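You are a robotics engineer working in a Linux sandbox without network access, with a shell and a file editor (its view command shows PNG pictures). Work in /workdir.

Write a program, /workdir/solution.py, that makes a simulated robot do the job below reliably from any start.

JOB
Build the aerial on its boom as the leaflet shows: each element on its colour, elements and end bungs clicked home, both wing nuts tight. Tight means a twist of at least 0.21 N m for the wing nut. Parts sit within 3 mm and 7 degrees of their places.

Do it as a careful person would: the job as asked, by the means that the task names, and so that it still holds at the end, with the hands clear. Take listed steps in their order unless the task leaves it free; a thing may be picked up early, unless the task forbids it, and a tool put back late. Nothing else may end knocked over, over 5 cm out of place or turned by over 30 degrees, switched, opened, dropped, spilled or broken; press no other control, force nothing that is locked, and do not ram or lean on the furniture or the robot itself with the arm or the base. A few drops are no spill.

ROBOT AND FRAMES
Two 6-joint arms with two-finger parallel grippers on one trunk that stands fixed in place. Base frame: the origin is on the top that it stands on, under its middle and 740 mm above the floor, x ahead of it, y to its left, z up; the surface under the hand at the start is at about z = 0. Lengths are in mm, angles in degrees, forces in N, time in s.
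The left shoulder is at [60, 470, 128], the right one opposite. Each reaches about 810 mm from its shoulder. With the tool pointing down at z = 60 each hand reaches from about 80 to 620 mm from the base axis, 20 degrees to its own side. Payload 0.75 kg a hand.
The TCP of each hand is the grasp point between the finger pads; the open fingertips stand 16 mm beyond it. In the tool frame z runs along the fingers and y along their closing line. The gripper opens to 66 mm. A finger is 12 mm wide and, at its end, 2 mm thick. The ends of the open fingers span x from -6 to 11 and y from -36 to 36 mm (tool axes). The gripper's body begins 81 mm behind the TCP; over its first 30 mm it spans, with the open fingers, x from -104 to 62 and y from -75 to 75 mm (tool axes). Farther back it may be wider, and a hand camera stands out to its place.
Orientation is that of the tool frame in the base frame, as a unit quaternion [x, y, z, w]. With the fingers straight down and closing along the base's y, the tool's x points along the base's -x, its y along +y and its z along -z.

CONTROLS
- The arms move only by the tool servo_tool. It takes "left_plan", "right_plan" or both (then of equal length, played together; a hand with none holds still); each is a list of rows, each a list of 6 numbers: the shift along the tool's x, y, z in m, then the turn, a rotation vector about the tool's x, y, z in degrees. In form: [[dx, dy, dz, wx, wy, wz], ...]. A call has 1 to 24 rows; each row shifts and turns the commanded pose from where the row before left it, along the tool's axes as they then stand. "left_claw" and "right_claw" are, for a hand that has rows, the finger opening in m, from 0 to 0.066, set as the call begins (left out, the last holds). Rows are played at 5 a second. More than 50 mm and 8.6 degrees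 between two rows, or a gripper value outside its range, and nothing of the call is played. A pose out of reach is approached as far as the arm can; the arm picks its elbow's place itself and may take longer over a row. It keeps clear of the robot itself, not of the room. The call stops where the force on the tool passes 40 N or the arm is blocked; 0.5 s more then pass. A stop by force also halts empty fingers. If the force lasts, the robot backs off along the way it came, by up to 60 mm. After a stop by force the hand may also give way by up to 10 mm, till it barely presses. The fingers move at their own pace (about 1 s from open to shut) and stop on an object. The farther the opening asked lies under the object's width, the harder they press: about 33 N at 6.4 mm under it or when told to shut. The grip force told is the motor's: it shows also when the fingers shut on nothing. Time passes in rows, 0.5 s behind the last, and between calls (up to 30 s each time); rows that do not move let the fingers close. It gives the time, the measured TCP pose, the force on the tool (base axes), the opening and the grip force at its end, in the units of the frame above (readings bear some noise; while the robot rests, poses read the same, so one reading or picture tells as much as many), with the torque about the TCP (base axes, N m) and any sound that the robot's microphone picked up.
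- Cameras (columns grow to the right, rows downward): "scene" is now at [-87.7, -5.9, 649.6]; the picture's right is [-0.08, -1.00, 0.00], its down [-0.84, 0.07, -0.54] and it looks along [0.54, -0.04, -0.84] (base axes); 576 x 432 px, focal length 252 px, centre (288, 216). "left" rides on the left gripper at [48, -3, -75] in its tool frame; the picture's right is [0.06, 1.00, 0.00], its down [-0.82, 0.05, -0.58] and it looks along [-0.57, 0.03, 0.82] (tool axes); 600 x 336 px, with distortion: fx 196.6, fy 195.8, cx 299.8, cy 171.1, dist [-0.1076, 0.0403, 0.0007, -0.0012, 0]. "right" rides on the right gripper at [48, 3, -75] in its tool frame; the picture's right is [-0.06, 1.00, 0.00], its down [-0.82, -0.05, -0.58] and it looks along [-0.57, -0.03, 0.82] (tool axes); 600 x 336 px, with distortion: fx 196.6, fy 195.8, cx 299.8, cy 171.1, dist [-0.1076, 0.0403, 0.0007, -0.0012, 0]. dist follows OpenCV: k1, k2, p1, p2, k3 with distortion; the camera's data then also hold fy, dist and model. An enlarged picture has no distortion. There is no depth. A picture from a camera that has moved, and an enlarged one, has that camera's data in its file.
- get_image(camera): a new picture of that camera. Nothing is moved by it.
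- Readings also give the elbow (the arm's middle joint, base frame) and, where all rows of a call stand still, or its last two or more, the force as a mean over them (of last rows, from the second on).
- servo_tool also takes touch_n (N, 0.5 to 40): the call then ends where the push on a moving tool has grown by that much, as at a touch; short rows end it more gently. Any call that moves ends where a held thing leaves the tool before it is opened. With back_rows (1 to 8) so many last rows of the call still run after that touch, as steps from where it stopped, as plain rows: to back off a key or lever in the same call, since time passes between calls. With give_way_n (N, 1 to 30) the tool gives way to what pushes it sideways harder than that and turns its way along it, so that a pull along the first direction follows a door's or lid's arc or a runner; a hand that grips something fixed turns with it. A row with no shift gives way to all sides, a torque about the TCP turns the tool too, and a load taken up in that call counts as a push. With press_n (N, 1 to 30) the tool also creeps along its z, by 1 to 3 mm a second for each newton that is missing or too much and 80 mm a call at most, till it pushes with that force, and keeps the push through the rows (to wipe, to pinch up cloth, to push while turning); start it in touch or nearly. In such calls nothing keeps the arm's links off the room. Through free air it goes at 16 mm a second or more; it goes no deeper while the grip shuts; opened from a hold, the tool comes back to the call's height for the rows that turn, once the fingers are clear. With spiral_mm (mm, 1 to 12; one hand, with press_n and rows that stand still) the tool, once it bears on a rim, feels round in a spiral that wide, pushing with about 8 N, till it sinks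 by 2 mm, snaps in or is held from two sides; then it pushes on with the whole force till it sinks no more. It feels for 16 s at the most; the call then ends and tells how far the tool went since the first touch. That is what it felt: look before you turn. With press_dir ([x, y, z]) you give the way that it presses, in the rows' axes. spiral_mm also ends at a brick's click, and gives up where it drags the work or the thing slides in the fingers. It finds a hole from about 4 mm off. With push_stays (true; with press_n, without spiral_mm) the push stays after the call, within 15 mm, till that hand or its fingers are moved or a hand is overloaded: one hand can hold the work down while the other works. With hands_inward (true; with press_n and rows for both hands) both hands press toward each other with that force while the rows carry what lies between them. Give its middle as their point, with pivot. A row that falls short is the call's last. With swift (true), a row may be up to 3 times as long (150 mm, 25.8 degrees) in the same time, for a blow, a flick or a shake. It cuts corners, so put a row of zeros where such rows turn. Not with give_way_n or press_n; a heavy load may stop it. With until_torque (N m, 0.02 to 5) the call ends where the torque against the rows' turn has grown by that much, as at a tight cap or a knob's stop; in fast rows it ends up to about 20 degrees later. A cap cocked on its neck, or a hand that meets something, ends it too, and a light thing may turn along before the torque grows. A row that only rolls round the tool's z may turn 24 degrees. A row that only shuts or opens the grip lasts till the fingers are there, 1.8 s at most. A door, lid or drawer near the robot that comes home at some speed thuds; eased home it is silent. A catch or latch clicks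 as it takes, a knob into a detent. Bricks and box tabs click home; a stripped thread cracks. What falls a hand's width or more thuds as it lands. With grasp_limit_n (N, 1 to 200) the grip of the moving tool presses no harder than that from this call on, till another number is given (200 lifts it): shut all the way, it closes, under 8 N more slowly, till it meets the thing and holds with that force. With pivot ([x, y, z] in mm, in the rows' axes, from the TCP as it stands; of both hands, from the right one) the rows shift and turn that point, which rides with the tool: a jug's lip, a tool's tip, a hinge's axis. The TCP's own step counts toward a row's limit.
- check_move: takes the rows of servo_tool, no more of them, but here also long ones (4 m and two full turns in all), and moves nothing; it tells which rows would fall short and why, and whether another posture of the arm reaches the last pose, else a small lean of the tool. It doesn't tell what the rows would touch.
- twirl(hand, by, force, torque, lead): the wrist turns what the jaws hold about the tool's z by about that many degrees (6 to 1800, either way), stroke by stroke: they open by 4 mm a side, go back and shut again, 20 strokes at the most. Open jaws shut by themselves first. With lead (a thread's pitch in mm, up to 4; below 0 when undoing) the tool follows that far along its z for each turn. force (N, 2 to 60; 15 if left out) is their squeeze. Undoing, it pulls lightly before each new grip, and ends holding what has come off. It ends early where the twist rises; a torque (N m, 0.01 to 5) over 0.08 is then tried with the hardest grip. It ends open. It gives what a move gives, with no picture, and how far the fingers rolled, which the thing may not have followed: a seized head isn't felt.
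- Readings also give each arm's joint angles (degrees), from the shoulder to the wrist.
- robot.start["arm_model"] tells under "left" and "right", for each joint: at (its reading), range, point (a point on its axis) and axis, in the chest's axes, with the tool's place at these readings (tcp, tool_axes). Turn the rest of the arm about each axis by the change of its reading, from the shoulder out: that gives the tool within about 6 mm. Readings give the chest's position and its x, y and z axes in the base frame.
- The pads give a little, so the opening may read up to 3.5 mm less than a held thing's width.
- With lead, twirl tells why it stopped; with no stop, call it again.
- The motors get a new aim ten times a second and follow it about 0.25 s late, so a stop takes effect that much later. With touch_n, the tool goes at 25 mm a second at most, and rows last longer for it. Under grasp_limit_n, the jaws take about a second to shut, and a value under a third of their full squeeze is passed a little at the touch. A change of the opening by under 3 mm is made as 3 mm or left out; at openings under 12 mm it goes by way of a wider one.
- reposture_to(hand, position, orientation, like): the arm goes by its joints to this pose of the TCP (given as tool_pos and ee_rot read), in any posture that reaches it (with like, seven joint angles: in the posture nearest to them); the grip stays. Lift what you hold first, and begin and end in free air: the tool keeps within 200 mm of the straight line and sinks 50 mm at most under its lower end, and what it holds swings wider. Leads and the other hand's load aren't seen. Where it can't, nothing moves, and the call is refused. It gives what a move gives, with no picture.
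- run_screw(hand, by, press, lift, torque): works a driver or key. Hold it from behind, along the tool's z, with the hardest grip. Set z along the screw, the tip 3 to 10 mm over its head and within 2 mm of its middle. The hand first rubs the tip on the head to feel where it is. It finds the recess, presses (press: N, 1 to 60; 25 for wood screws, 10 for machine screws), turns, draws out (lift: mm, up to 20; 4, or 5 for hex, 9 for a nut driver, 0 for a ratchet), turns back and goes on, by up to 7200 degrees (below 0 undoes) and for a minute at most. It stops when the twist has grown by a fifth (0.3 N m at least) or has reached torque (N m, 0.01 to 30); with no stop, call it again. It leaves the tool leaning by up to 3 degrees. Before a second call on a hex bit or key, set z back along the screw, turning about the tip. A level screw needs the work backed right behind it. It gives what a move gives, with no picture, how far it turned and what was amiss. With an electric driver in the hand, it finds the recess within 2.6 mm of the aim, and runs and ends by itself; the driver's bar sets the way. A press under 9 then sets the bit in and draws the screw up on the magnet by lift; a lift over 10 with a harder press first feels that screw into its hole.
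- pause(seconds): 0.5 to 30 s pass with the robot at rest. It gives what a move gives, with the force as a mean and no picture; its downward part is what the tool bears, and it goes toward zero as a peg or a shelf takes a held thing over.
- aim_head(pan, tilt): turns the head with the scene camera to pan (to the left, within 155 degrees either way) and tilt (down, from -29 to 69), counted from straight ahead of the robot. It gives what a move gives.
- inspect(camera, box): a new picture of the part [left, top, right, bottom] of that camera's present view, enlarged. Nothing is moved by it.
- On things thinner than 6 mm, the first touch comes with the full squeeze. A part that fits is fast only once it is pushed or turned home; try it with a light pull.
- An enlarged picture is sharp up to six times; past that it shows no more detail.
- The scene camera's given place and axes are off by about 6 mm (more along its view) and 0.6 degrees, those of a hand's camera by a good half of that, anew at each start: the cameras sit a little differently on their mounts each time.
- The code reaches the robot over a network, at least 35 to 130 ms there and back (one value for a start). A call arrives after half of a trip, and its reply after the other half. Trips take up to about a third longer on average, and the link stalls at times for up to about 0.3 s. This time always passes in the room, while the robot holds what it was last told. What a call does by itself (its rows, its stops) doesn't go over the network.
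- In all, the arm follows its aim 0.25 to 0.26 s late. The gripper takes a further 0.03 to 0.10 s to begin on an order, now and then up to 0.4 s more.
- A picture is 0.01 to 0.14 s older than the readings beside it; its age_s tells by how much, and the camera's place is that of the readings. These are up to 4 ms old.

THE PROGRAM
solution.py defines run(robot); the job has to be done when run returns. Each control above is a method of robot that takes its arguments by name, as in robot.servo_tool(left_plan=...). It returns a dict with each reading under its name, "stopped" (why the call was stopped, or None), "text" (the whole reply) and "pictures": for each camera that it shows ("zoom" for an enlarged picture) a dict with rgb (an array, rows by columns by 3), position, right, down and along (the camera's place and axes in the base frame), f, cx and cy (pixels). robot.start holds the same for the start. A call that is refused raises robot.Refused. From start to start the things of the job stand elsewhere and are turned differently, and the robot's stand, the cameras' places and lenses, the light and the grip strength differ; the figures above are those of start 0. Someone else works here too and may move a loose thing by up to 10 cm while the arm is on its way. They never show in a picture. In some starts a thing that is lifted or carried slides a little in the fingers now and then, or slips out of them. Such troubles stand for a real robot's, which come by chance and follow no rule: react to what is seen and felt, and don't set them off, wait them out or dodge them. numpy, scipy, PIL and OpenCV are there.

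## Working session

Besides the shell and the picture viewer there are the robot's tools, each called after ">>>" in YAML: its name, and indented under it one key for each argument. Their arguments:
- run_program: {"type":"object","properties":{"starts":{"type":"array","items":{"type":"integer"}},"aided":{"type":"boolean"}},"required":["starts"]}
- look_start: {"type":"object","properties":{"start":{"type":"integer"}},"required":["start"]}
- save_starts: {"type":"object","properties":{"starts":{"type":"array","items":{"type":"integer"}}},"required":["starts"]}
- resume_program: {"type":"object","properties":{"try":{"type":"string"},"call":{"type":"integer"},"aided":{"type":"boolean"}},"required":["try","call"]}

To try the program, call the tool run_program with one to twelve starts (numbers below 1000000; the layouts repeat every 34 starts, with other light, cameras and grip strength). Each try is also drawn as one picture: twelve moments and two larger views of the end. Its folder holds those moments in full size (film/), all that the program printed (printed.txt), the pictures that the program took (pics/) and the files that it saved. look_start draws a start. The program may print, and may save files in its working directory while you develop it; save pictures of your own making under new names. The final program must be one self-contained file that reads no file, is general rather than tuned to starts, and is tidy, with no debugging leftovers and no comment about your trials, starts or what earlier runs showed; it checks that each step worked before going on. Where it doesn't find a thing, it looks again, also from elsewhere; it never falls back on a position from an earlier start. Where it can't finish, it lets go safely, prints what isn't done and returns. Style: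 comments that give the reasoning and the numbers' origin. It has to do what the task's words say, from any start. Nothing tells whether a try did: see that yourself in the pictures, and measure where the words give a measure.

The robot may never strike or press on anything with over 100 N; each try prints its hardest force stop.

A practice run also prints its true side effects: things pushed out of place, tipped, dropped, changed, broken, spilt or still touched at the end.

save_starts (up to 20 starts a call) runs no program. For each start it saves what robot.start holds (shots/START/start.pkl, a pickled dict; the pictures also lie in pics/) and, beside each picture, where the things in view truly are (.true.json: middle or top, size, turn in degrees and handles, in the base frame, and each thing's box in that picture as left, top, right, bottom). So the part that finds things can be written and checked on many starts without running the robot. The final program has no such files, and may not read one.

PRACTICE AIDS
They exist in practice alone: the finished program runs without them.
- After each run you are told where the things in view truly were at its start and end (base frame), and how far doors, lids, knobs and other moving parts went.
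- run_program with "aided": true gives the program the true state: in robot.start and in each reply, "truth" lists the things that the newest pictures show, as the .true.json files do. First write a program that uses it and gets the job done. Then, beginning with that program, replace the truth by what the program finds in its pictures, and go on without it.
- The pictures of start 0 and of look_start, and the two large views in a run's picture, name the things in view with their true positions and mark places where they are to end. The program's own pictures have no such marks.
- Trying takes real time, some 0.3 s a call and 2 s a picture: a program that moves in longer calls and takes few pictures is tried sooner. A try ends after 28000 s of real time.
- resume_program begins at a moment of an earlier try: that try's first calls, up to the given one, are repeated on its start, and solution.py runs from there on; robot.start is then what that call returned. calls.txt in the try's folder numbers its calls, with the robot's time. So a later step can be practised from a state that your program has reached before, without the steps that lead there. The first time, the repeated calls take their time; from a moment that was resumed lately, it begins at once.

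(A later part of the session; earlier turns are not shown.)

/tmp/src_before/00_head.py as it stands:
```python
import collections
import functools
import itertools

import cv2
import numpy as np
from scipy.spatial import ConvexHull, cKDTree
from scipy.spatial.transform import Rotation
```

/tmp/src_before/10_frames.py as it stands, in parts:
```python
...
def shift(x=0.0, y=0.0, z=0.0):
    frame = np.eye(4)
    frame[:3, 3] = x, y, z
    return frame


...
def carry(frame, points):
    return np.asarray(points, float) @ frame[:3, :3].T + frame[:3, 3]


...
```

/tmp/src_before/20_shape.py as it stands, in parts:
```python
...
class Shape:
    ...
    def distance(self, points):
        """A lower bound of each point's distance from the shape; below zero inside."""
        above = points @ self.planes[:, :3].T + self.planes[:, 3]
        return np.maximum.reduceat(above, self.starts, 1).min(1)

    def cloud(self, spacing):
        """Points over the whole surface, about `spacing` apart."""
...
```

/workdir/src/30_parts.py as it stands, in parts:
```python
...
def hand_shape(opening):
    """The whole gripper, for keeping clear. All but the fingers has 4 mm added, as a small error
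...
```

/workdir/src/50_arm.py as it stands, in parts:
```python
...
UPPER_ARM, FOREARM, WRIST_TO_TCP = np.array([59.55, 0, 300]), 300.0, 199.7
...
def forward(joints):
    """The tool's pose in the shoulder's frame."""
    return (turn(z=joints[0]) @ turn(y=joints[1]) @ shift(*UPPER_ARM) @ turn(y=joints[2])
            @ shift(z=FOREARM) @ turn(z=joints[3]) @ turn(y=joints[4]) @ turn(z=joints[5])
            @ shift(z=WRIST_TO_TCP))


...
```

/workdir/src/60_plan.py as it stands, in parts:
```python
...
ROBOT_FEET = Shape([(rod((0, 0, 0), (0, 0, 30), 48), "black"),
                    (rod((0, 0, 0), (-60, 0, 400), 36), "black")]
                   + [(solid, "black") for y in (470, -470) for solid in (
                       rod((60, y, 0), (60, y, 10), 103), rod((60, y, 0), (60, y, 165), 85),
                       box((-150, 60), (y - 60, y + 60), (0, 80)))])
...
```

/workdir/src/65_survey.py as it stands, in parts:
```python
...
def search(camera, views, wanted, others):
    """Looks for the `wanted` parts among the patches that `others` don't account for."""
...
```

View /tmp/s.png

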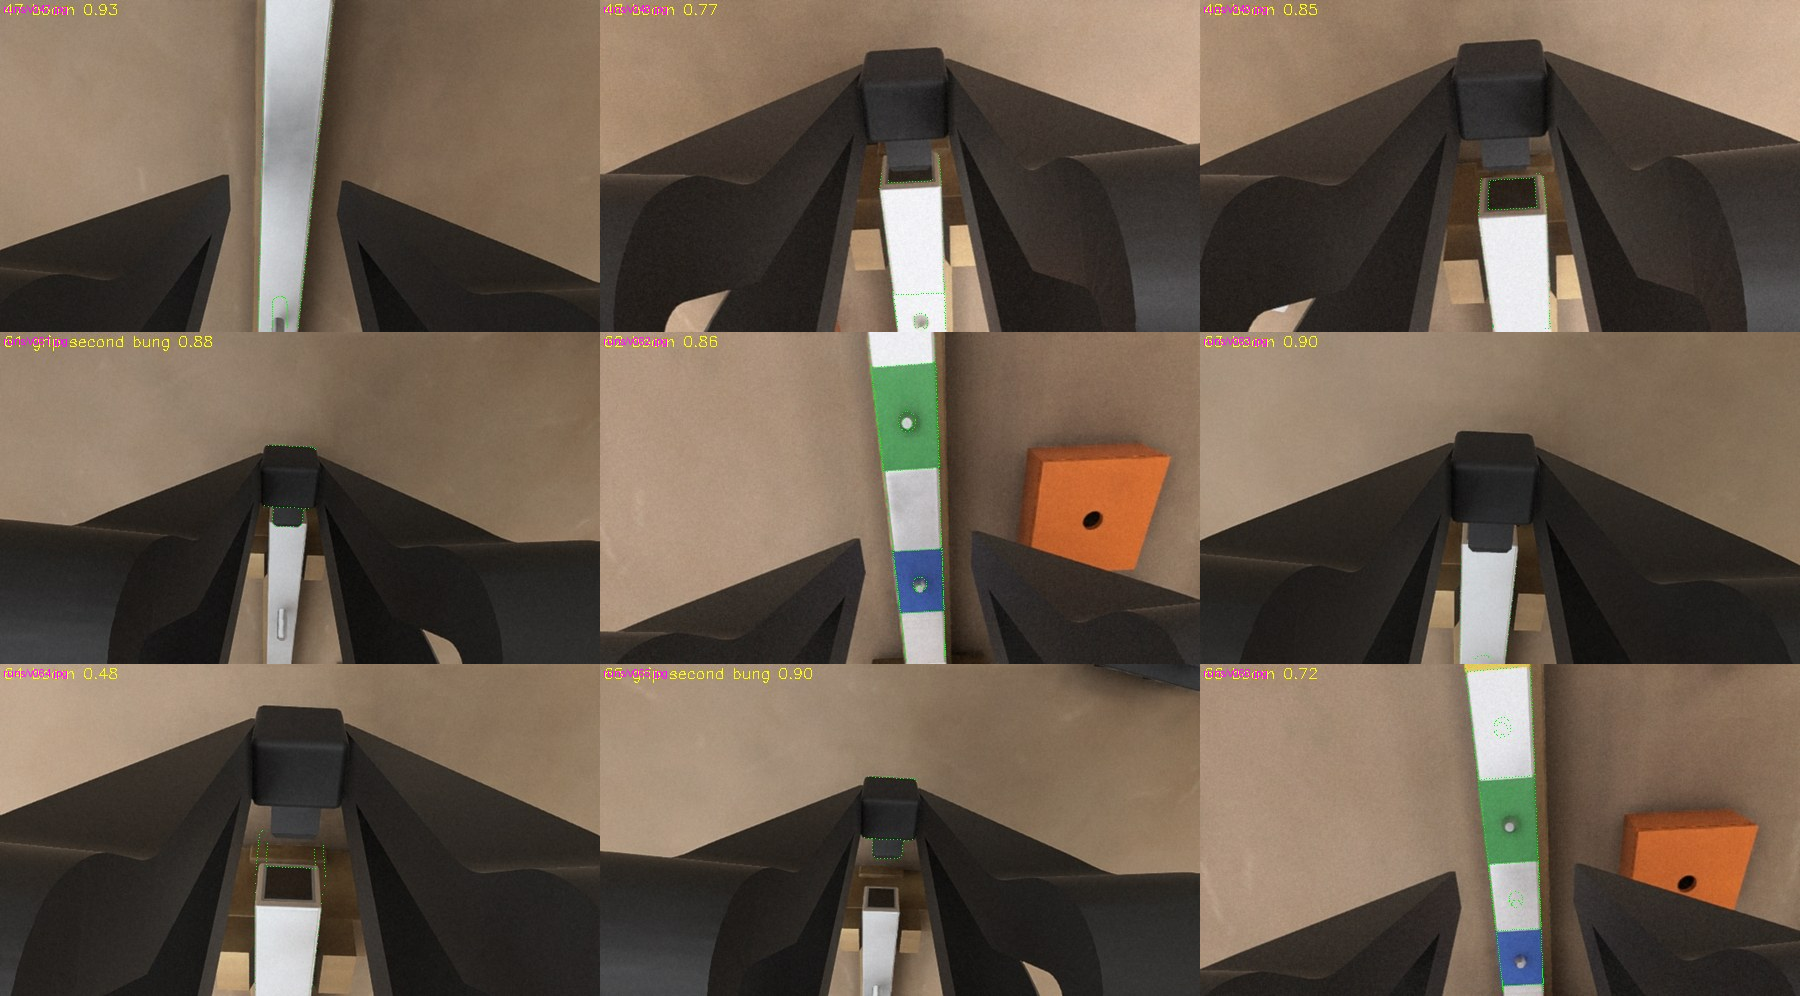

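```bash
cd /workdir; for r in runs/036* runs/039* runs/040* runs/043*; do g=$(grep -o -E "w=1[3-6]\.[0-9] g=[0-9]+" $r/log.txt | head -40 | cut -d= -f3 | sort -n | sed -n '20p'); echo "== $r grip $g"; grep -E "^  (in|push [0-9]+ \[.*\] \[.*\] \[.*\] \[)" $r/printed.txt | python3 -c "
import sys,re
out=[]
for l in sys.stdin:
    b=[list(map(float,x.split())) for x in re.findall(r'\[([^\]]*)\]',l)]
    if l.startswith('  in'): out.append('\n   in x%.1f y%.1f z%.1f:'%tuple(b[0][:3]))
    else: out.append('%.0f/%.0f(%.1f)%s'%(abs(b[2][1]),abs(b[3][1]),abs(b[0][1]),'*' if 'True' in l else ''))
print(' '.join(out).strip('\n'))"; done
```

```text
== runs/036_start1 grip 33
== runs/039_start16 grip 33
   in x-0.0 y-7.6 z-1.9: 12/11(3.0) 17/19(1.6) 23/22(1.8)* 
   in x1.1 y7.6 z0.0: 14/7(3.5) 19/17(1.8) 24/23(1.8)*
== runs/039_start19 grip 33
   in x-0.5 y-8.3 z0.4: 14/13(5.1) 19/17(1.8) 23/25(1.4)* 
   in x0.8 y9.7 z-2.1: 19/10(5.0) 20/19(1.1)*
== runs/040_start16 grip 33
   in x-0.4 y-9.7 z-0.1: 18/9(7.6) 28/18(7.2) 32/23(6.0) 29/26(5.4) 27/28(9.7) 29/28(10.6) 31/28(12.8) 
   in x-0.7 y-7.8 z-1.6: 11/10(3.3) 17/18(2.1) 25/19(1.3) 33/24(1.2)* 
   in x-0.1 y8.6 z1.3: 16/8(4.1) 20/17(0.7) 27/21(1.0)*
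== runs/040_start19 grip 33
   in x-1.1 y-9.1 z-2.8: 14/13(5.4) 19/23(1.2) 26/26(0.0)* 
   in x1.0 y9.0 z0.1: 17/10(4.5) 20/18(0.7)*
== runs/040_start8 grip 32
   in x-0.2 y-9.0 z1.0: 17/10(3.3) 24/18(2.9) 27/26(0.6)* 
   in x-0.9 y8.2 z-1.6: 15/11(3.5) 21/20(1.4) 25/26(1.2)*
== runs/040_start9 grip 29
   in x-0.2 y-8.1 z-0.3: 13/9(4.7) 20/20(2.5) 25/23(1.1)* 
   in x-0.7 y8.6 z1.7: 14/10(2.7) 18/17(0.1) 23/24(1.7)*
== runs/043_start37 grip 33
   in x0.3 y-9.7 z1.4: 21/5(9.1) 29/17(8.9) 35/25(8.7) 
   in x1.1 y-8.4 z0.1: 13/6(4.8) 20/16(3.5) 25/22(0.5)* 
   in x0.5 y5.9 z-1.9: 10/8(2.6) 19/16(2.2) 25/23(2.2) 30/29(1.6) 32/30(0.2) 32/31(1.7) 34/32(3.5) 
   in x1.0 y7.3 z-0.3: 12/10(3.4) 17/17(2.2) 24/22(0.1)*
== runs/043_start38 grip 33
   in x1.2 y-11.0 z0.2: 23/12(8.9) 31/21(8.6) 36/27(8.3) 
   in x-0.6 y-9.0 z-0.3: 13/11(3.7) 19/19(2.1) 26/26(0.8)* 
   in x0.8 y9.0 z-3.4: 14/9(4.5) 21/18(2.8) 27/24(0.4)*
== runs/043_start41 grip 32
   in x-0.3 y-9.1 z-3.1: 19/10(8.6) 28/18(8.2) 30/23(5.5) 28/26(2.8) 29/28(6.5) 32/28(7.2) 33/30(8.2) 
   in x-0.9 y-8.4 z-2.2: 14/10(4.4) 19/18(3.2) 23/23(0.9)* 
   in x1.8 y9.1 z0.7: 18/14(6.6) 28/21(5.9) 32/28(5.6) 29/29(3.4) 30/27(7.8) 31/30(9.7) 33/31(11.5) 
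   in x-0.3 y5.4 z2.7: 2/1(4.8) 2/5(12.5) 12/14(12.3) 17/19(12.3) 22/25(12.2) 26/26(12.2) 31/28(12.5)
== runs/043_start42 grip 33
   in x0.0 y-7.1 z0.2: 14/11(3.1) 16/15(0.3) 25/23(0.7)* 
   in x-0.1 y7.5 z-0.3: 15/9(3.7) 18/17(0.9) 25/22(1.2)*
== runs/043_start43 grip 33
   in x0.3 y-7.3 z-1.1: 14/10(4.2) 18/17(0.1)* 
   in x-0.7 y7.3 z-0.7: 11/9(3.1) 18/17(1.2) 21/21(2.4)*
== runs/043_start44 grip 33
   in x0.6 y-8.9 z1.0: 13/11(3.4) 16/15(1.2)* 
   in x-0.8 y4.7 z4.7: 10/6(0.8) 17/14(0.3) 24/21(0.0) 31/27(0.7) 35/31(0.8) 35/31(1.9) 36/33(4.2) 
   in x-0.1 y6.1 z-0.3: 2/1(6.0) 13/10(6.0) 18/18(5.8) 25/23(6.0) 30/30(6.2) 33/31(6.4) 34/32(7.7) 
   in x1.5 y5.2 z5.1: 3/2(7.0) 9/11(9.1) 18/18(8.9) 24/22(8.8) 28/29(8.7) 32/32(8.6) 34/33(9.5)
== runs/043_start48 grip 32
   in x-0.9 y-7.7 z-2.4: 10/9(3.2) 17/18(1.0) 23/19(1.2)* 
   in x2.2 y9.9 z2.5: 21/12(6.9) 27/23(5.8) 31/28(5.3) 
   in x1.4 y8.6 z-0.2: 15/10(4.0) 22/18(2.6) 25/24(1.3)*
== runs/043_start53 grip 33
   in x-0.1 y-8.9 z-1.5: 13/7(4.7) 17/19(0.1)* 
   in x0.7 y6.8 z6.3: 19/8(5.9) 28/18(5.5) 32/24(5.4) 34/29(3.5) 32/30(0.5) 35/30(1.7) 34/31(4.2) 
   in x0.7 y5.0 z1.8: 7/5(3.8) 14/14(3.8) 23/20(3.7) 30/27(3.8) 32/30(4.9) 33/30(6.3) 31/32(9.1) 
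   in x1.6 y9.0 z3.7: 19/9(3.4) 23/17(2.0) 28/25(1.4)*Traceback (most recent call last):
  File "<string>", line 5, in <module>
    b=[list(map(float,x.split())) for x in re.findall(r'\[([^\]]*)\]',l)]
       ~~~~^^^^^^^^^^^^^^^^^^^^^^
ValueError: could not convert string to float: '-3.7,'
```

```bash
cd /workdir; grep -n -E "out of reach" runs/043_start43/log.txt | cut -c1-700 | head -4; grep -n -B3 "out of reach" runs/043_start43/log.txt | cut -c1-260 | head -12; echo; grep -h -c "out of reach" runs/04*/log.txt; head -c 1500 runs/043_start43/calls.txt
```

```text
638:#638 [1170] servo_tool {'right_plan': 6} t=1150 p=[ 257.3 -518.6   38.3] q=[-55.2  -0.9   0.  149.2  47.7  65.2  32.2] F=[ 0.3 -0.7  2. ] T=[0.08 0.01 0.06] w=36.4 g=0 EXTRA {'right hand out of reach, approached as far as the arm can': "row 1 (row 1: the arm would meet the robot's body; short by 6.0 mm and 0.0 degrees)"} | 
656:#656 [1194] servo_tool {'right_plan': 6} t=1178 p=[ 251.8 -524.6   46. ] q=[-57.1  -2.7   0.  148.5  45.5  67.3  33.6] F=[ 0.2 -0.7  2.4] T=[0.08 0.01 0.04] w=36.4 g=0 EXTRA {'right hand out of reach, approached as far as the arm can': "row 3 (row 3: the arm would meet the robot's body; short by 9.0 mm and 0.0 degrees)"} | 
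676:#676 [1218] servo_tool {'right_plan': 6} t=1207 p=[ 258.6 -514.3   44.7] q=[ -53.7   -3.7    0.   149.7   47.5   65.2 -145.2] F=[-0.1 -1.   0.7] T=[0.08 0.   0.04] w=36.4 g=0 EXTRA {'right hand out of reach, approached as far as the arm can': "row 1 (row 1: the arm would meet the robot's body; short by 5.0 mm and 0.0 degrees)"} | 
694:#694 [1238] servo_tool {'right_plan': 7} t=1232 p=[ 255.9 -518.    46.6] q=[ -55.1   -3.4    0.   149.1   46.7   66.5 -145.7] F=[-0.4 -1.   1.5] T=[ 0.06 -0.01  0.06] w=36.4 g=0 EXTRA {'right hand out of reach, approached as far as the arm can': "row 4 (row 4: the arm would meet the robot's body; short by 5.0 mm and 0.0 degrees)"} | 
635-#635 [1168] servo_tool {'right_plan': 7} t=1148 p=[ 257.  -522.3   38.9] q=[-55.7  -0.4   0.  148.4  47.   66.   32.6] F=[-1.2 -0.6 -0.6] T=[ 0.04 -0.01  0.03] w=36.4 g=0 | 
636-#636 [1168] servo_tool {'right_plan': 4} t=1149 p=[ 256.3 -519.9   40. ] q=[-55.8  -0.9   0.  148.9  47.3  66.   32.6] F=[-0.1 -0.7 -0.7] T=[ 0.07 -0.02  0.01] w=36.4 g=0 | 
637-#637 [1169] inspect {'camera': 'right', 'box': [167, 80, 393, 207]} | 
638:#638 [1170] servo_tool {'right_plan': 6} t=1150 p=[ 257.3 -518.6   38.3] q=[-55.2  -0.9   0.  149.2  47.7  65.2  32.2] F=[ 0.3 -0.7  2. ] T=[0.08 0.01 0.06] w=36.4 g=0 EXTRA {'right hand out of reach, approached as far as the arm can': "row 1 (row 1: the a
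--
653-#653 [1192] servo_tool {'right_claw': 0.036, 'right_plan': 24} t=1174 p=[ 257.  -525.4   87.2] q=[-50.4  -8.7   0.  140.4  36.7  76.8  30.4] F=[ 0.2 -0.7  1.8] T=[0.06 0.02 0.06] w=36.4 g=0 | 
654-#654 [1193] servo_tool {'right_claw': 0.036, 'right_plan': 8} t=1177 p=[ 246.7 -531.8   58.9] q=[-59.2  -4.7   0.  146.9  42.9  71.2  35.2] F=[ 0.9 -1.8  0.6] T=[ 0.09 -0.01  0.01] w=36.4 g=0 | 
655-#655 [1193] inspect {'camera': 'right', 'box': [153, 50, 417, 198]} | 
656:#656 [1194] servo_tool {'right_plan': 6} t=1178 p=[ 251.8 -524.6   46. ] q=[-57.1  -2.7   0.  148.5  45.5  67.3  33.6] F=[ 0.2 -0.7  2.4] T=[0.08 0.01 0.04] w=36.4 g=0 EXTRA {'right hand out of reach, approached as far as the arm can': "row 3 (row 3: the a
--
673-#673 [1215] inspect {'camera': 'right', 'box': [161, 0, 471, 174]} | 
674-#674 [1216] servo_tool {'right_plan': 7} t=1206 p=[ 257.4 -516.6   46.6] q=[ -54.4   -3.7    0.   149.2   46.9   66.1 -145. ] F=[ 0.7 -2.1 -0.7] T=[0.02 0.   0.01] w=36.4 g=0 | 

0
0
0
110
0
1
0
0
0
5
0
0
0
1 7.1 s servo_tool
2 12.4 s servo_tool
3 13.2 s servo_tool
4 14.3 s aim_head
5 14.4 s get_image
6 14.4 s inspect
7 14.5 s inspect
8 14.6 s inspect
9 14.6 s inspect
10 14.7 s inspect
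11 14.7 s inspect
12 15.5 s inspect
13 16.2 s inspect
14 16.9 s inspect
15 23.1 s inspect
16 30.7 s inspect
17 33.2 s inspect
18 35.7 s inspect
19 38.1 s inspect
20 41.0 s inspect
21 43.5 s inspect
22 45.9 s inspect
23 48.5 s inspect
24 49.7 s inspect
25 50.6 s inspect
26 51.4 s inspect
27 52.3 s inspect
28 53.6 s inspect
29 55.2 s inspect
30 57.6 s pause
31 63.5 s servo_tool
32 65.7 s servo_tool
33 68.0 s servo_tool
34 68.1 s inspect
35 70.6 s servo_tool
36 70.6 s inspect
37 70.8 s inspect
38 77.8 s servo_tool
39 81.8 s servo_tool
40 81.8 s inspect
41 88.0 s servo_tool
42 89.0 s servo_tool
43 89.0 s inspect
44 95.3 s servo_tool
45 100.7 s servo_tool
46 104.3 s servo_tool
47 104.3 s inspect
48 111.2 s servo_tool
49 115.9 s servo_tool
50 116.0 s inspect
51 122.8 s servo_tool
52 127.2 s servo_tool
53 127.2 s inspect
54 133.8 s servo_tool
55 135.9 s servo_tool
56 136.0 s inspect
57 142.1 s servo_tool
58 143.2 s pause
59 149.1 s servo_tool
60 150.7 s servo_tool
61 153.0 s servo_tool
62 153.1 s inspect
63 155.6 s servo_tool
64 155.6 s inspect
65 155.8 s inspect
66 162.5 s servo_tool
67 167.8 s servo_tool
68 169.8 s servo_tool
69 169.8 s inspect
70 176.2 s servo_tool
71 177.2 s servo_tool
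72 177.2 s inspect
73 185.3 s servo_tool
74 187.3 s servo_tool
75 187.3 s inspect
76 194.0 s servo_tool
77 196.2 s s
```

```bash
cd /workdir; cat > exp/c3.py <<'E'
exec(open('/workdir/tools/dev.py').read())
import re
def geo(q,sign):
    q=np.array(q); j=np.r_[q[0],q[1],q[3],q[4],q[5],q[6]]
    return j
for r in ('runs/043_start43','runs/040_start9','runs/042_start19','runs/041_start9'):
  seen=set()
  for l in open(r+'/log.txt'):
    if 'out of reach' in l:
        side='left' if 'left_plan' in l else 'right'
        q=np.array(re.search(r'q=\[([^\]]*)\]',l)[1].split(),float); p=np.array(re.search(r'p=\[([^\]]*)\]',l)[1].split(),float)
        key=tuple((p/20).round())
        if key in seen: continue
        seen.add(key)
        S=shift(60,470*(1 if side=='left' else -1),128.1)
        best_=min(((np.linalg.norm((S@forward(np.r_[a*q[0],q[1],q[3],b*q[4],q[5],c*q[6]]))[:3,3]-p),a,b,c) for a in(1,-1) for b in (1,-1) for c in (a,)))
        _,a,b,c=best_; T=S@forward(np.r_[a*q[0],q[1],q[3],b*q[4],q[5],b*q[6]])
        w=carry(T,(0,0,-WRIST_TO_TCP))-S[:3,3]*(1,1,0)
        H=carry(T,hand_shape(36).cloud(5))
        print(r,side,p,q,'err %.1f'%best_[0],'wrist r %.0f z %.0f'%(np.hypot(*w[:2]),w[2]),'hand-feet %.0f'%ROBOT_FEET.distance(H).min(),re.search(r'\(row \d+: ([^;]*)',l)[1])
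E
python3 exp/c3.py; grep -n -i "check_move" -r exp/*.py | head
```

```text
runs/043_start43 right [ 257.3 -518.6   38.3] [-55.2  -0.9   0.  149.2  47.7  65.2  32.2] err 0.3 wrist r 212 z 174 hand-feet 31 the arm would meet the robot's body
runs/040_start9 right [ 244.4 -529.9   51. ] [-60.6  -2.8   0.  148.4  44.4  69.9  32.1] err 0.3 wrist r 214 z 183 hand-feet 25 the arm would meet the robot's body
runs/040_start9 right [ 244.3 -528.3   50. ] [-60.3  -2.8   0.  148.6  44.5  69.7  32.1] err 0.2 wrist r 213 z 183 hand-feet 25 the arm would meet the robot's body
runs/040_start9 right [ 245.4 -530.5   48.7] [-60.2  -1.7   0.  147.8  44.2  69.9  31.7] err 0.1 wrist r 218 z 181 hand-feet 27 the arm would meet the robot's body
exp/e30.py:20:            try: r=robot.check_move(**{arm.side+'_plan':[row_between(a,b) for a,b in zip(P,P[1:])]}); text=r['text']
exp/e6.py:12:    print(robot.check_move(right_plan=[[0.01,0,0,0,0,0]]))Traceback (most recent call last):
  File "/workdir/exp/c3.py", line 8, in <module>
    for l in open(r+'/log.txt'):
             ~~~~^^^^^^^^^^^^^^
FileNotFoundError: [Errno 2] No such file or directory: 'runs/041_start9/log.txt'
```

```bash
cd /workdir && wc -l src/*.py
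```

```text
    10 src/00_head.py
    54 src/10_frames.py
   119 src/20_shape.py
   287 src/30_parts.py
   245 src/40_view.py
   254 src/50_arm.py
   225 src/60_plan.py
   211 src/65_survey.py
   292 src/70_bench.py
   319 src/80_fit.py
   128 src/85_nuts.py
   311 src/90_job.py
  2455 total
```

```bash
cd /workdir && cat src/00_head.py src/10_frames.py src/50_arm.py
```

```text
import collections
import copy
import functools
import itertools

import cv2
import numpy as np
from scipy.spatial import ConvexHull, cKDTree
from scipy.spatial.transform import Rotation


# ---------------------------------------------------------------------------------------------
# Frames: 4 x 4 matrices, in mm and degrees
# ---------------------------------------------------------------------------------------------

def shift(x=0.0, y=0.0, z=0.0):
    frame = np.eye(4)
    frame[:3, 3] = x, y, z
    return frame


def turn(x=0.0, y=0.0, z=0.0):
    """The frame turned by the rotation vector (x, y, z)."""
    frame = np.eye(4)
    frame[:3, :3] = cv2.Rodrigues(np.radians([x, y, z], dtype=float))[0]
    return frame


def inv(frame):
    back = np.eye(4)
    back[:3, :3] = frame[:3, :3].T
    back[:3, 3] = -frame[:3, :3].T @ frame[:3, 3]
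    return back


def carry(frame, points):
    return np.asarray(points, float) @ frame[:3, :3].T + frame[:3, 3]


def gap(frame, goal):
    """Shift and rotation vector, in base axes, that take one frame to another."""
    rotation = Rotation.from_matrix(goal[:3, :3] @ frame[:3, :3].T)
    return np.r_[goal[:3, 3] - frame[:3, 3], rotation.as_rotvec(degrees=True)]


def nudge(frame, step):
    """The frame moved by a gap: turned about its own origin, then shifted."""
    moved = turn(*step[3:]) @ frame
    moved[:3, 3] = frame[:3, 3] + step[:3]
    return moved


def apart(frame, goal):
    """Distance and angle between two frames."""
    step = gap(frame, goal)
    return np.linalg.norm(step[:3]), np.linalg.norm(step[3:])


def raised(frame, height):
    return shift(z=height) @ frame


DOWN = turn(y=180)                  # fingers straight down, closing along the base's y



# ---------------------------------------------------------------------------------------------
# An arm: its kinematics, its camera, and moves that allow for the friction in its joints
# ---------------------------------------------------------------------------------------------

# Links from robot.start["arm_model"]; the upper arm is cranked by 59.55 mm at the elbow.
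UPPER_ARM, FOREARM, WRIST_TO_TCP = np.array([59.55, 0, 300]), 300.0, 199.7
# Its joint ranges, less a few degrees for corrections. The elbow stays 10 degrees from straight
# and the wrist's pitch 15 degrees from its singularity.
JOINT_LOW = np.array([-170, -99, 21, -170, 15, -171])
JOINT_HIGH = np.array([170, 66, 170, 170, 121, 171])
# A joint trails its aim by about this much before it moves, in degrees. It is set a little under
# what was measured: too little only costs another step, too much would make the joint hunt.
DEAD_BAND = np.array([0.1, 0.7, 0.25, 0.1, 0.13, 0.12])
# N m for each degree that a joint is held back from its aim, from pressing on the table.
STIFFNESS = np.radians([150, 270, 320, 40, 120, 10])
STILL = [0.0] * 6


def forward(joints):
    """The tool's pose in the shoulder's frame."""
    return (turn(z=joints[0]) @ turn(y=joints[1]) @ shift(*UPPER_ARM) @ turn(y=joints[2])
            @ shift(z=FOREARM) @ turn(z=joints[3]) @ turn(y=joints[4]) @ turn(z=joints[5])
            @ shift(z=WRIST_TO_TCP))


def backward(poses):
    """Joint angles, elbow up, for one such pose or an array of them; NaN out of reach."""
    x, y, z = np.moveaxis(poses[..., :3, 3] - WRIST_TO_TCP * poses[..., :3, 2], -1, 0)
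    upper, crank = np.linalg.norm(UPPER_ARM), np.arctan2(UPPER_ARM[0], UPPER_ARM[2])
    cosine = (x * x + y * y + z * z - upper ** 2 - FOREARM ** 2) / (2 * upper * FOREARM)
    bend = np.arccos(np.where(abs(cosine) < 1, cosine, np.nan))
    swing = np.arctan2(y, x)
    lean = (np.arctan2(np.hypot(x, y), z)
            - np.arctan2(FOREARM * np.sin(bend), upper + FOREARM * np.cos(bend)))
    # The tool's axes as the forearm sees them give the wrist's three angles.
    ahead, left, up = np.moveaxis(poses[..., :3, :3], -2, 0)
    c, s, cp, sp = (f(a)[..., None] for a in (swing, lean + bend) for f in (np.cos, np.sin))
    ahead, left = c * ahead + s * left, c * left - s * ahead
    ahead, up = cp * ahead - sp * up, sp * ahead + cp * up
    return np.degrees(np.stack([swing, lean - crank, bend + crank,
                                np.arctan2(left[..., 2], ahead[..., 2]),
                                np.arccos(np.clip(up[..., 2], -1, 1)),
                                np.arctan2(up[..., 1], -up[..., 0])], -1))


def leeway(joints):
    """Degrees left to the nearest joint limit; negative for a pose that can't be taken."""
    return np.nan_to_num(np.minimum(joints - JOINT_LOW, JOINT_HIGH - joints).min(-1), nan=-99.0)


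def row_between(start, end):
    step = gap(np.eye(4), inv(start) @ end)
    return [float(v) for v in np.r_[step[:3] / 1000, step[3:]]]


class Trouble(Exception):
    """A step did not go as planned."""


class Arm:
    """`pose` is where the tool truly is: the readings, corrected by 18 calibrated `errors`
    (the joints' zeros, the shoulder's frame and the tool's frame)."""

    def __init__(self, robot, side):
        self.robot, self.side = robot, side
        self.sign = 1 if side == "left" else -1
        self.shoulder = shift(60, 470 * self.sign, 128.1)
        self.errors = np.zeros(18)
        self.held = None                            # the part in the fingers
        self.grip = None                            # its pose in the tool's frame
        self.width = 0.0                            # and the opening at which it was taken
        self.aim = None                             # the joints' aims, while the arm pushes
        self.clicked = False                        # set when something is heard to snap home
        # The camera's place is reported for its nominal mount. Unlike the tool's position it
        # carries no bias, which is how that bias is found.
        self.bias = np.zeros(3)
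        self.note(robot.start)
        self.lens = robot.start["pictures"][side]
        camera = View(self.lens).frame
        self.nominal = inv(self.read) @ camera
        self.nominal[:3, 3] = 48.0, -2.9 * self.sign, -74.7
        self.bias = (self.read @ self.nominal - camera)[:3, 3]
        self.mount = self.nominal
        self.note(robot.start)

    def note(self, reply):
        self.reply = reply
        self.read = shift(*reply[self.side + "_tool_pos"] - self.bias)
        self.read[:3, :3] = Rotation.from_quat(reply[self.side + "_ee_rot"]).as_matrix()
        self.joints = backward(inv(self.shoulder) @ self.read)
        self.opening = reply[self.side + "_gripper_width"]
        self.force = np.array(reply.get(self.side + "_mean force", reply[self.side + "_wrist_force"]))
        self.clicked |= any(word in (reply.get("heard") or "") for word in ("snap", "click"))
        return reply

    def pose_at(self, joints, errors=None):
        errors = self.errors if errors is None else errors
        return (nudge(self.shoulder, errors[6:12]) @ forward(joints + errors[:6])
                @ nudge(np.eye(4), errors[12:]))

    def joints_for(self, poses):
        return backward(inv(nudge(self.shoulder, self.errors[6:12])) @ poses
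                        @ inv(nudge(np.eye(4), self.errors[12:]))) - self.errors[:6]

    @property
    def pose(self):
        return self.pose_at(self.joints)

    @property
    def empty(self):
        """Whether the fingers have shut past the width at which they took a part."""
        return self.opening < max(1.5, self.width - 8)

    def play(self, rows, opening=None, **options):
        """Plays any number of rows; gives why it was stopped, or None."""
        if opening is not None:
            options[self.side + "_claw"] = float(np.clip(opening, 0, 66)) / 1000
        for k in range(0, len(rows), 24):
            options[self.side + "_plan"] = rows[k:k + 24]
            reply = self.note(self.robot.servo_tool(**options))
            why = reply["stopped"] or next((key for key in reply if "out of reach" in key), None)
            if why:
                return why
        return None

    def follow(self, path, **options):
        """Runs through joint angles, each aim set ahead of its joint by the dead band.

        The last row takes that lead away again, or the arm would creep on while it rests."""
        joints, lead, aims = self.joints, np.zeros(6), [self.joints]
        for onward in path:
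            lead = np.clip(lead + (onward - joints) / 0.15, -1, 1)
            joints = onward
            aims.append(joints + lead * DEAD_BAND)
        poses = [forward(aim) for aim in aims + [aims[-1], aims[-1], joints]]
        return self.play([row_between(a, b) for a, b in zip(poses, poses[1:])], **options)

    def line(self, start, goal, stride=24.0):
        """Joint angles along a straight line. With the leads a row stays under the 50 mm and
        8.6 degrees that are allowed."""
        step, (distance, angle) = gap(start, goal), apart(start, goal)
        count = int(max(distance / stride, angle / 5)) + 1
        return [self.joints_for(nudge(start, step * (k + 1) / count)) for k in range(count)]

    @staticmethod
    def sweep(start, goal):
        """Joint angles that change evenly, which keeps the wrist within its range."""
        fine = [forward(joints) for joints in np.linspace(start, goal, 13)]
        steps = np.array([apart(a, b) for a, b in zip(fine, fine[1:])])
        return list(np.linspace(start, goal, int(12 * (steps / (26, 5.5)).max()) + 2)[1:])

    def run_path(self, path, **options):
        if leeway(np.array(path)).min() < -4:
            raise Trouble("out of reach")
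        stopped = self.follow(path, **options)
        if stopped:
            raise Trouble(stopped)

    def move(self, goal, stride=24.0, **options):
        self.run_path(self.line(self.pose, goal, stride), **options)

    def settle(self, goal, across=0.6, height=1.2, strict=True):
        """Each correction scatters by about 0.7 mm, so it is repeated till one lands close.

        Against something solid the corrections would only add up to a push. Friction alone
        shows as up to 8 N."""
        for attempt in range(10):
            miss, slack = gap(self.pose, goal), 1 + attempt / 10
            if np.linalg.norm(self.force) > 13:
                self.relieve()
                break
            if (np.hypot(*miss[:2]) < across * slack and abs(miss[2]) < height * slack
                    and np.linalg.norm(miss[3:]) < across * slack + 0.2):
                return
            self.move(goal, 8.0)
        if strict and np.linalg.norm(miss[:3]) > 4:
            raise Trouble("something is in the way of the %s hand" % self.side)

    def aim_for(self, goal, force, torque=(0, 0, 0)):
        """The joints' aims that push toward `goal` with a force at the fingertips: each lies as
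        far ahead as its joint gives under its share. An aim that is merely moved on along the
        push would slew the soft arm sideways by half of that way."""
        joints = self.joints_for(goal)
        tips = self.pose_at(joints) @ shift(*FINGERTIPS)
        rates = np.array([gap(tips, self.pose_at(joints + 0.01 * step) @ shift(*FINGERTIPS))
                          for step in np.eye(6)]) / 0.01
        give = (np.degrees(rates[:, :3] / 1000) @ force + rates[:, 3:] @ torque) / STIFFNESS
        return joints + give + np.clip(give, -DEAD_BAND, DEAD_BAND)

    def push(self, goal, force):
        return strain({self: self.aim_for(goal, force)})

    def relieve(self):
        """Takes the load off a blocked arm: each aim goes back by what its joint has given."""
        for _ in range(3):
            if np.linalg.norm(self.force) > 8:
                self.aim = self.aim_for(self.pose, -0.8 * self.force)
                strain({self: self.joints})
                self.aim = None

    def open_to(self, opening, **options):
        self.play([STILL] * 7, opening, **options)      # the fingers need up to 1.4 s

    def picture(self, box):
        """An enlarged picture, with its camera put where it truly is."""
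        view = View(self.robot.inspect(camera=self.side, box=box)["pictures"]["zoom"])
        view.joints = backward(inv(self.shoulder) @ view.frame @ inv(self.nominal))
        view.tool = self.pose_at(view.joints)
        view.frame = view.tool @ self.mount
        return view

    def picture_of(self, points):
        return self.picture(framing(self.lens, self.pose @ self.mount, points, 3 / 4))

    def calibrate_mount(self):
        """The fingers show where the camera sits: it may be 8 mm off, mostly along its view."""
        steps = []
        for opening in (40, 66):
            self.open_to(opening)
            view, fingers = self.picture([150, 84, 450, 252]), Shape(finger_solids(self.opening))
            view.frame = self.nominal
            guesses = [slide(view, fingers, shift(*depth * view.frame[:3, 2]), 8)[0][1]
                       for depth in (-5, 0, 5)]
            fit = best(refine([view], fingers, guess, np.eye(4), (4, 4, 4, .3, .3, .3), (16, 8, 4, 3))
                       for guess in guesses)
            steps.append(gap(np.eye(4), fit.pose))
        self.mount = inv(nudge(np.eye(4), np.mean(steps, 0))) @ self.nominal


def strain(aims):
    """Moves the aims of one or both arms, in step, while they push. Gives the reply."""
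    spans = {arm: (arm.joints if arm.aim is None else arm.aim, aim) for arm, aim in aims.items()}
    count = 1 + int(max(max(np.array(apart(forward(start), forward(aim))) / (4, 2))
                        for start, aim in spans.values()))
    plans = {}
    for arm, span in spans.items():
        poses = [forward(joints) for joints in np.linspace(*span, min(count, 21) + 1)]
        plans[arm.side + "_plan"] = [row_between(*pair) for pair in zip(poses, poses[1:])] + [STILL] * 3
    reply = next(iter(aims)).robot.servo_tool(**plans)
    for arm, aim in aims.items():
        arm.note(reply)
        arm.aim = None if reply["stopped"] else aim     # a stop puts the aim where the arm is
    return reply


def ease(*arms):
    """Ends a push. An arm springs back a little as it is relieved, so its aim follows twice."""
    for _ in range(2):
        if any(arm.aim is not None for arm in arms):
            strain({arm: arm.joints for arm in arms})
    for arm in arms:
        arm.aim = None
```

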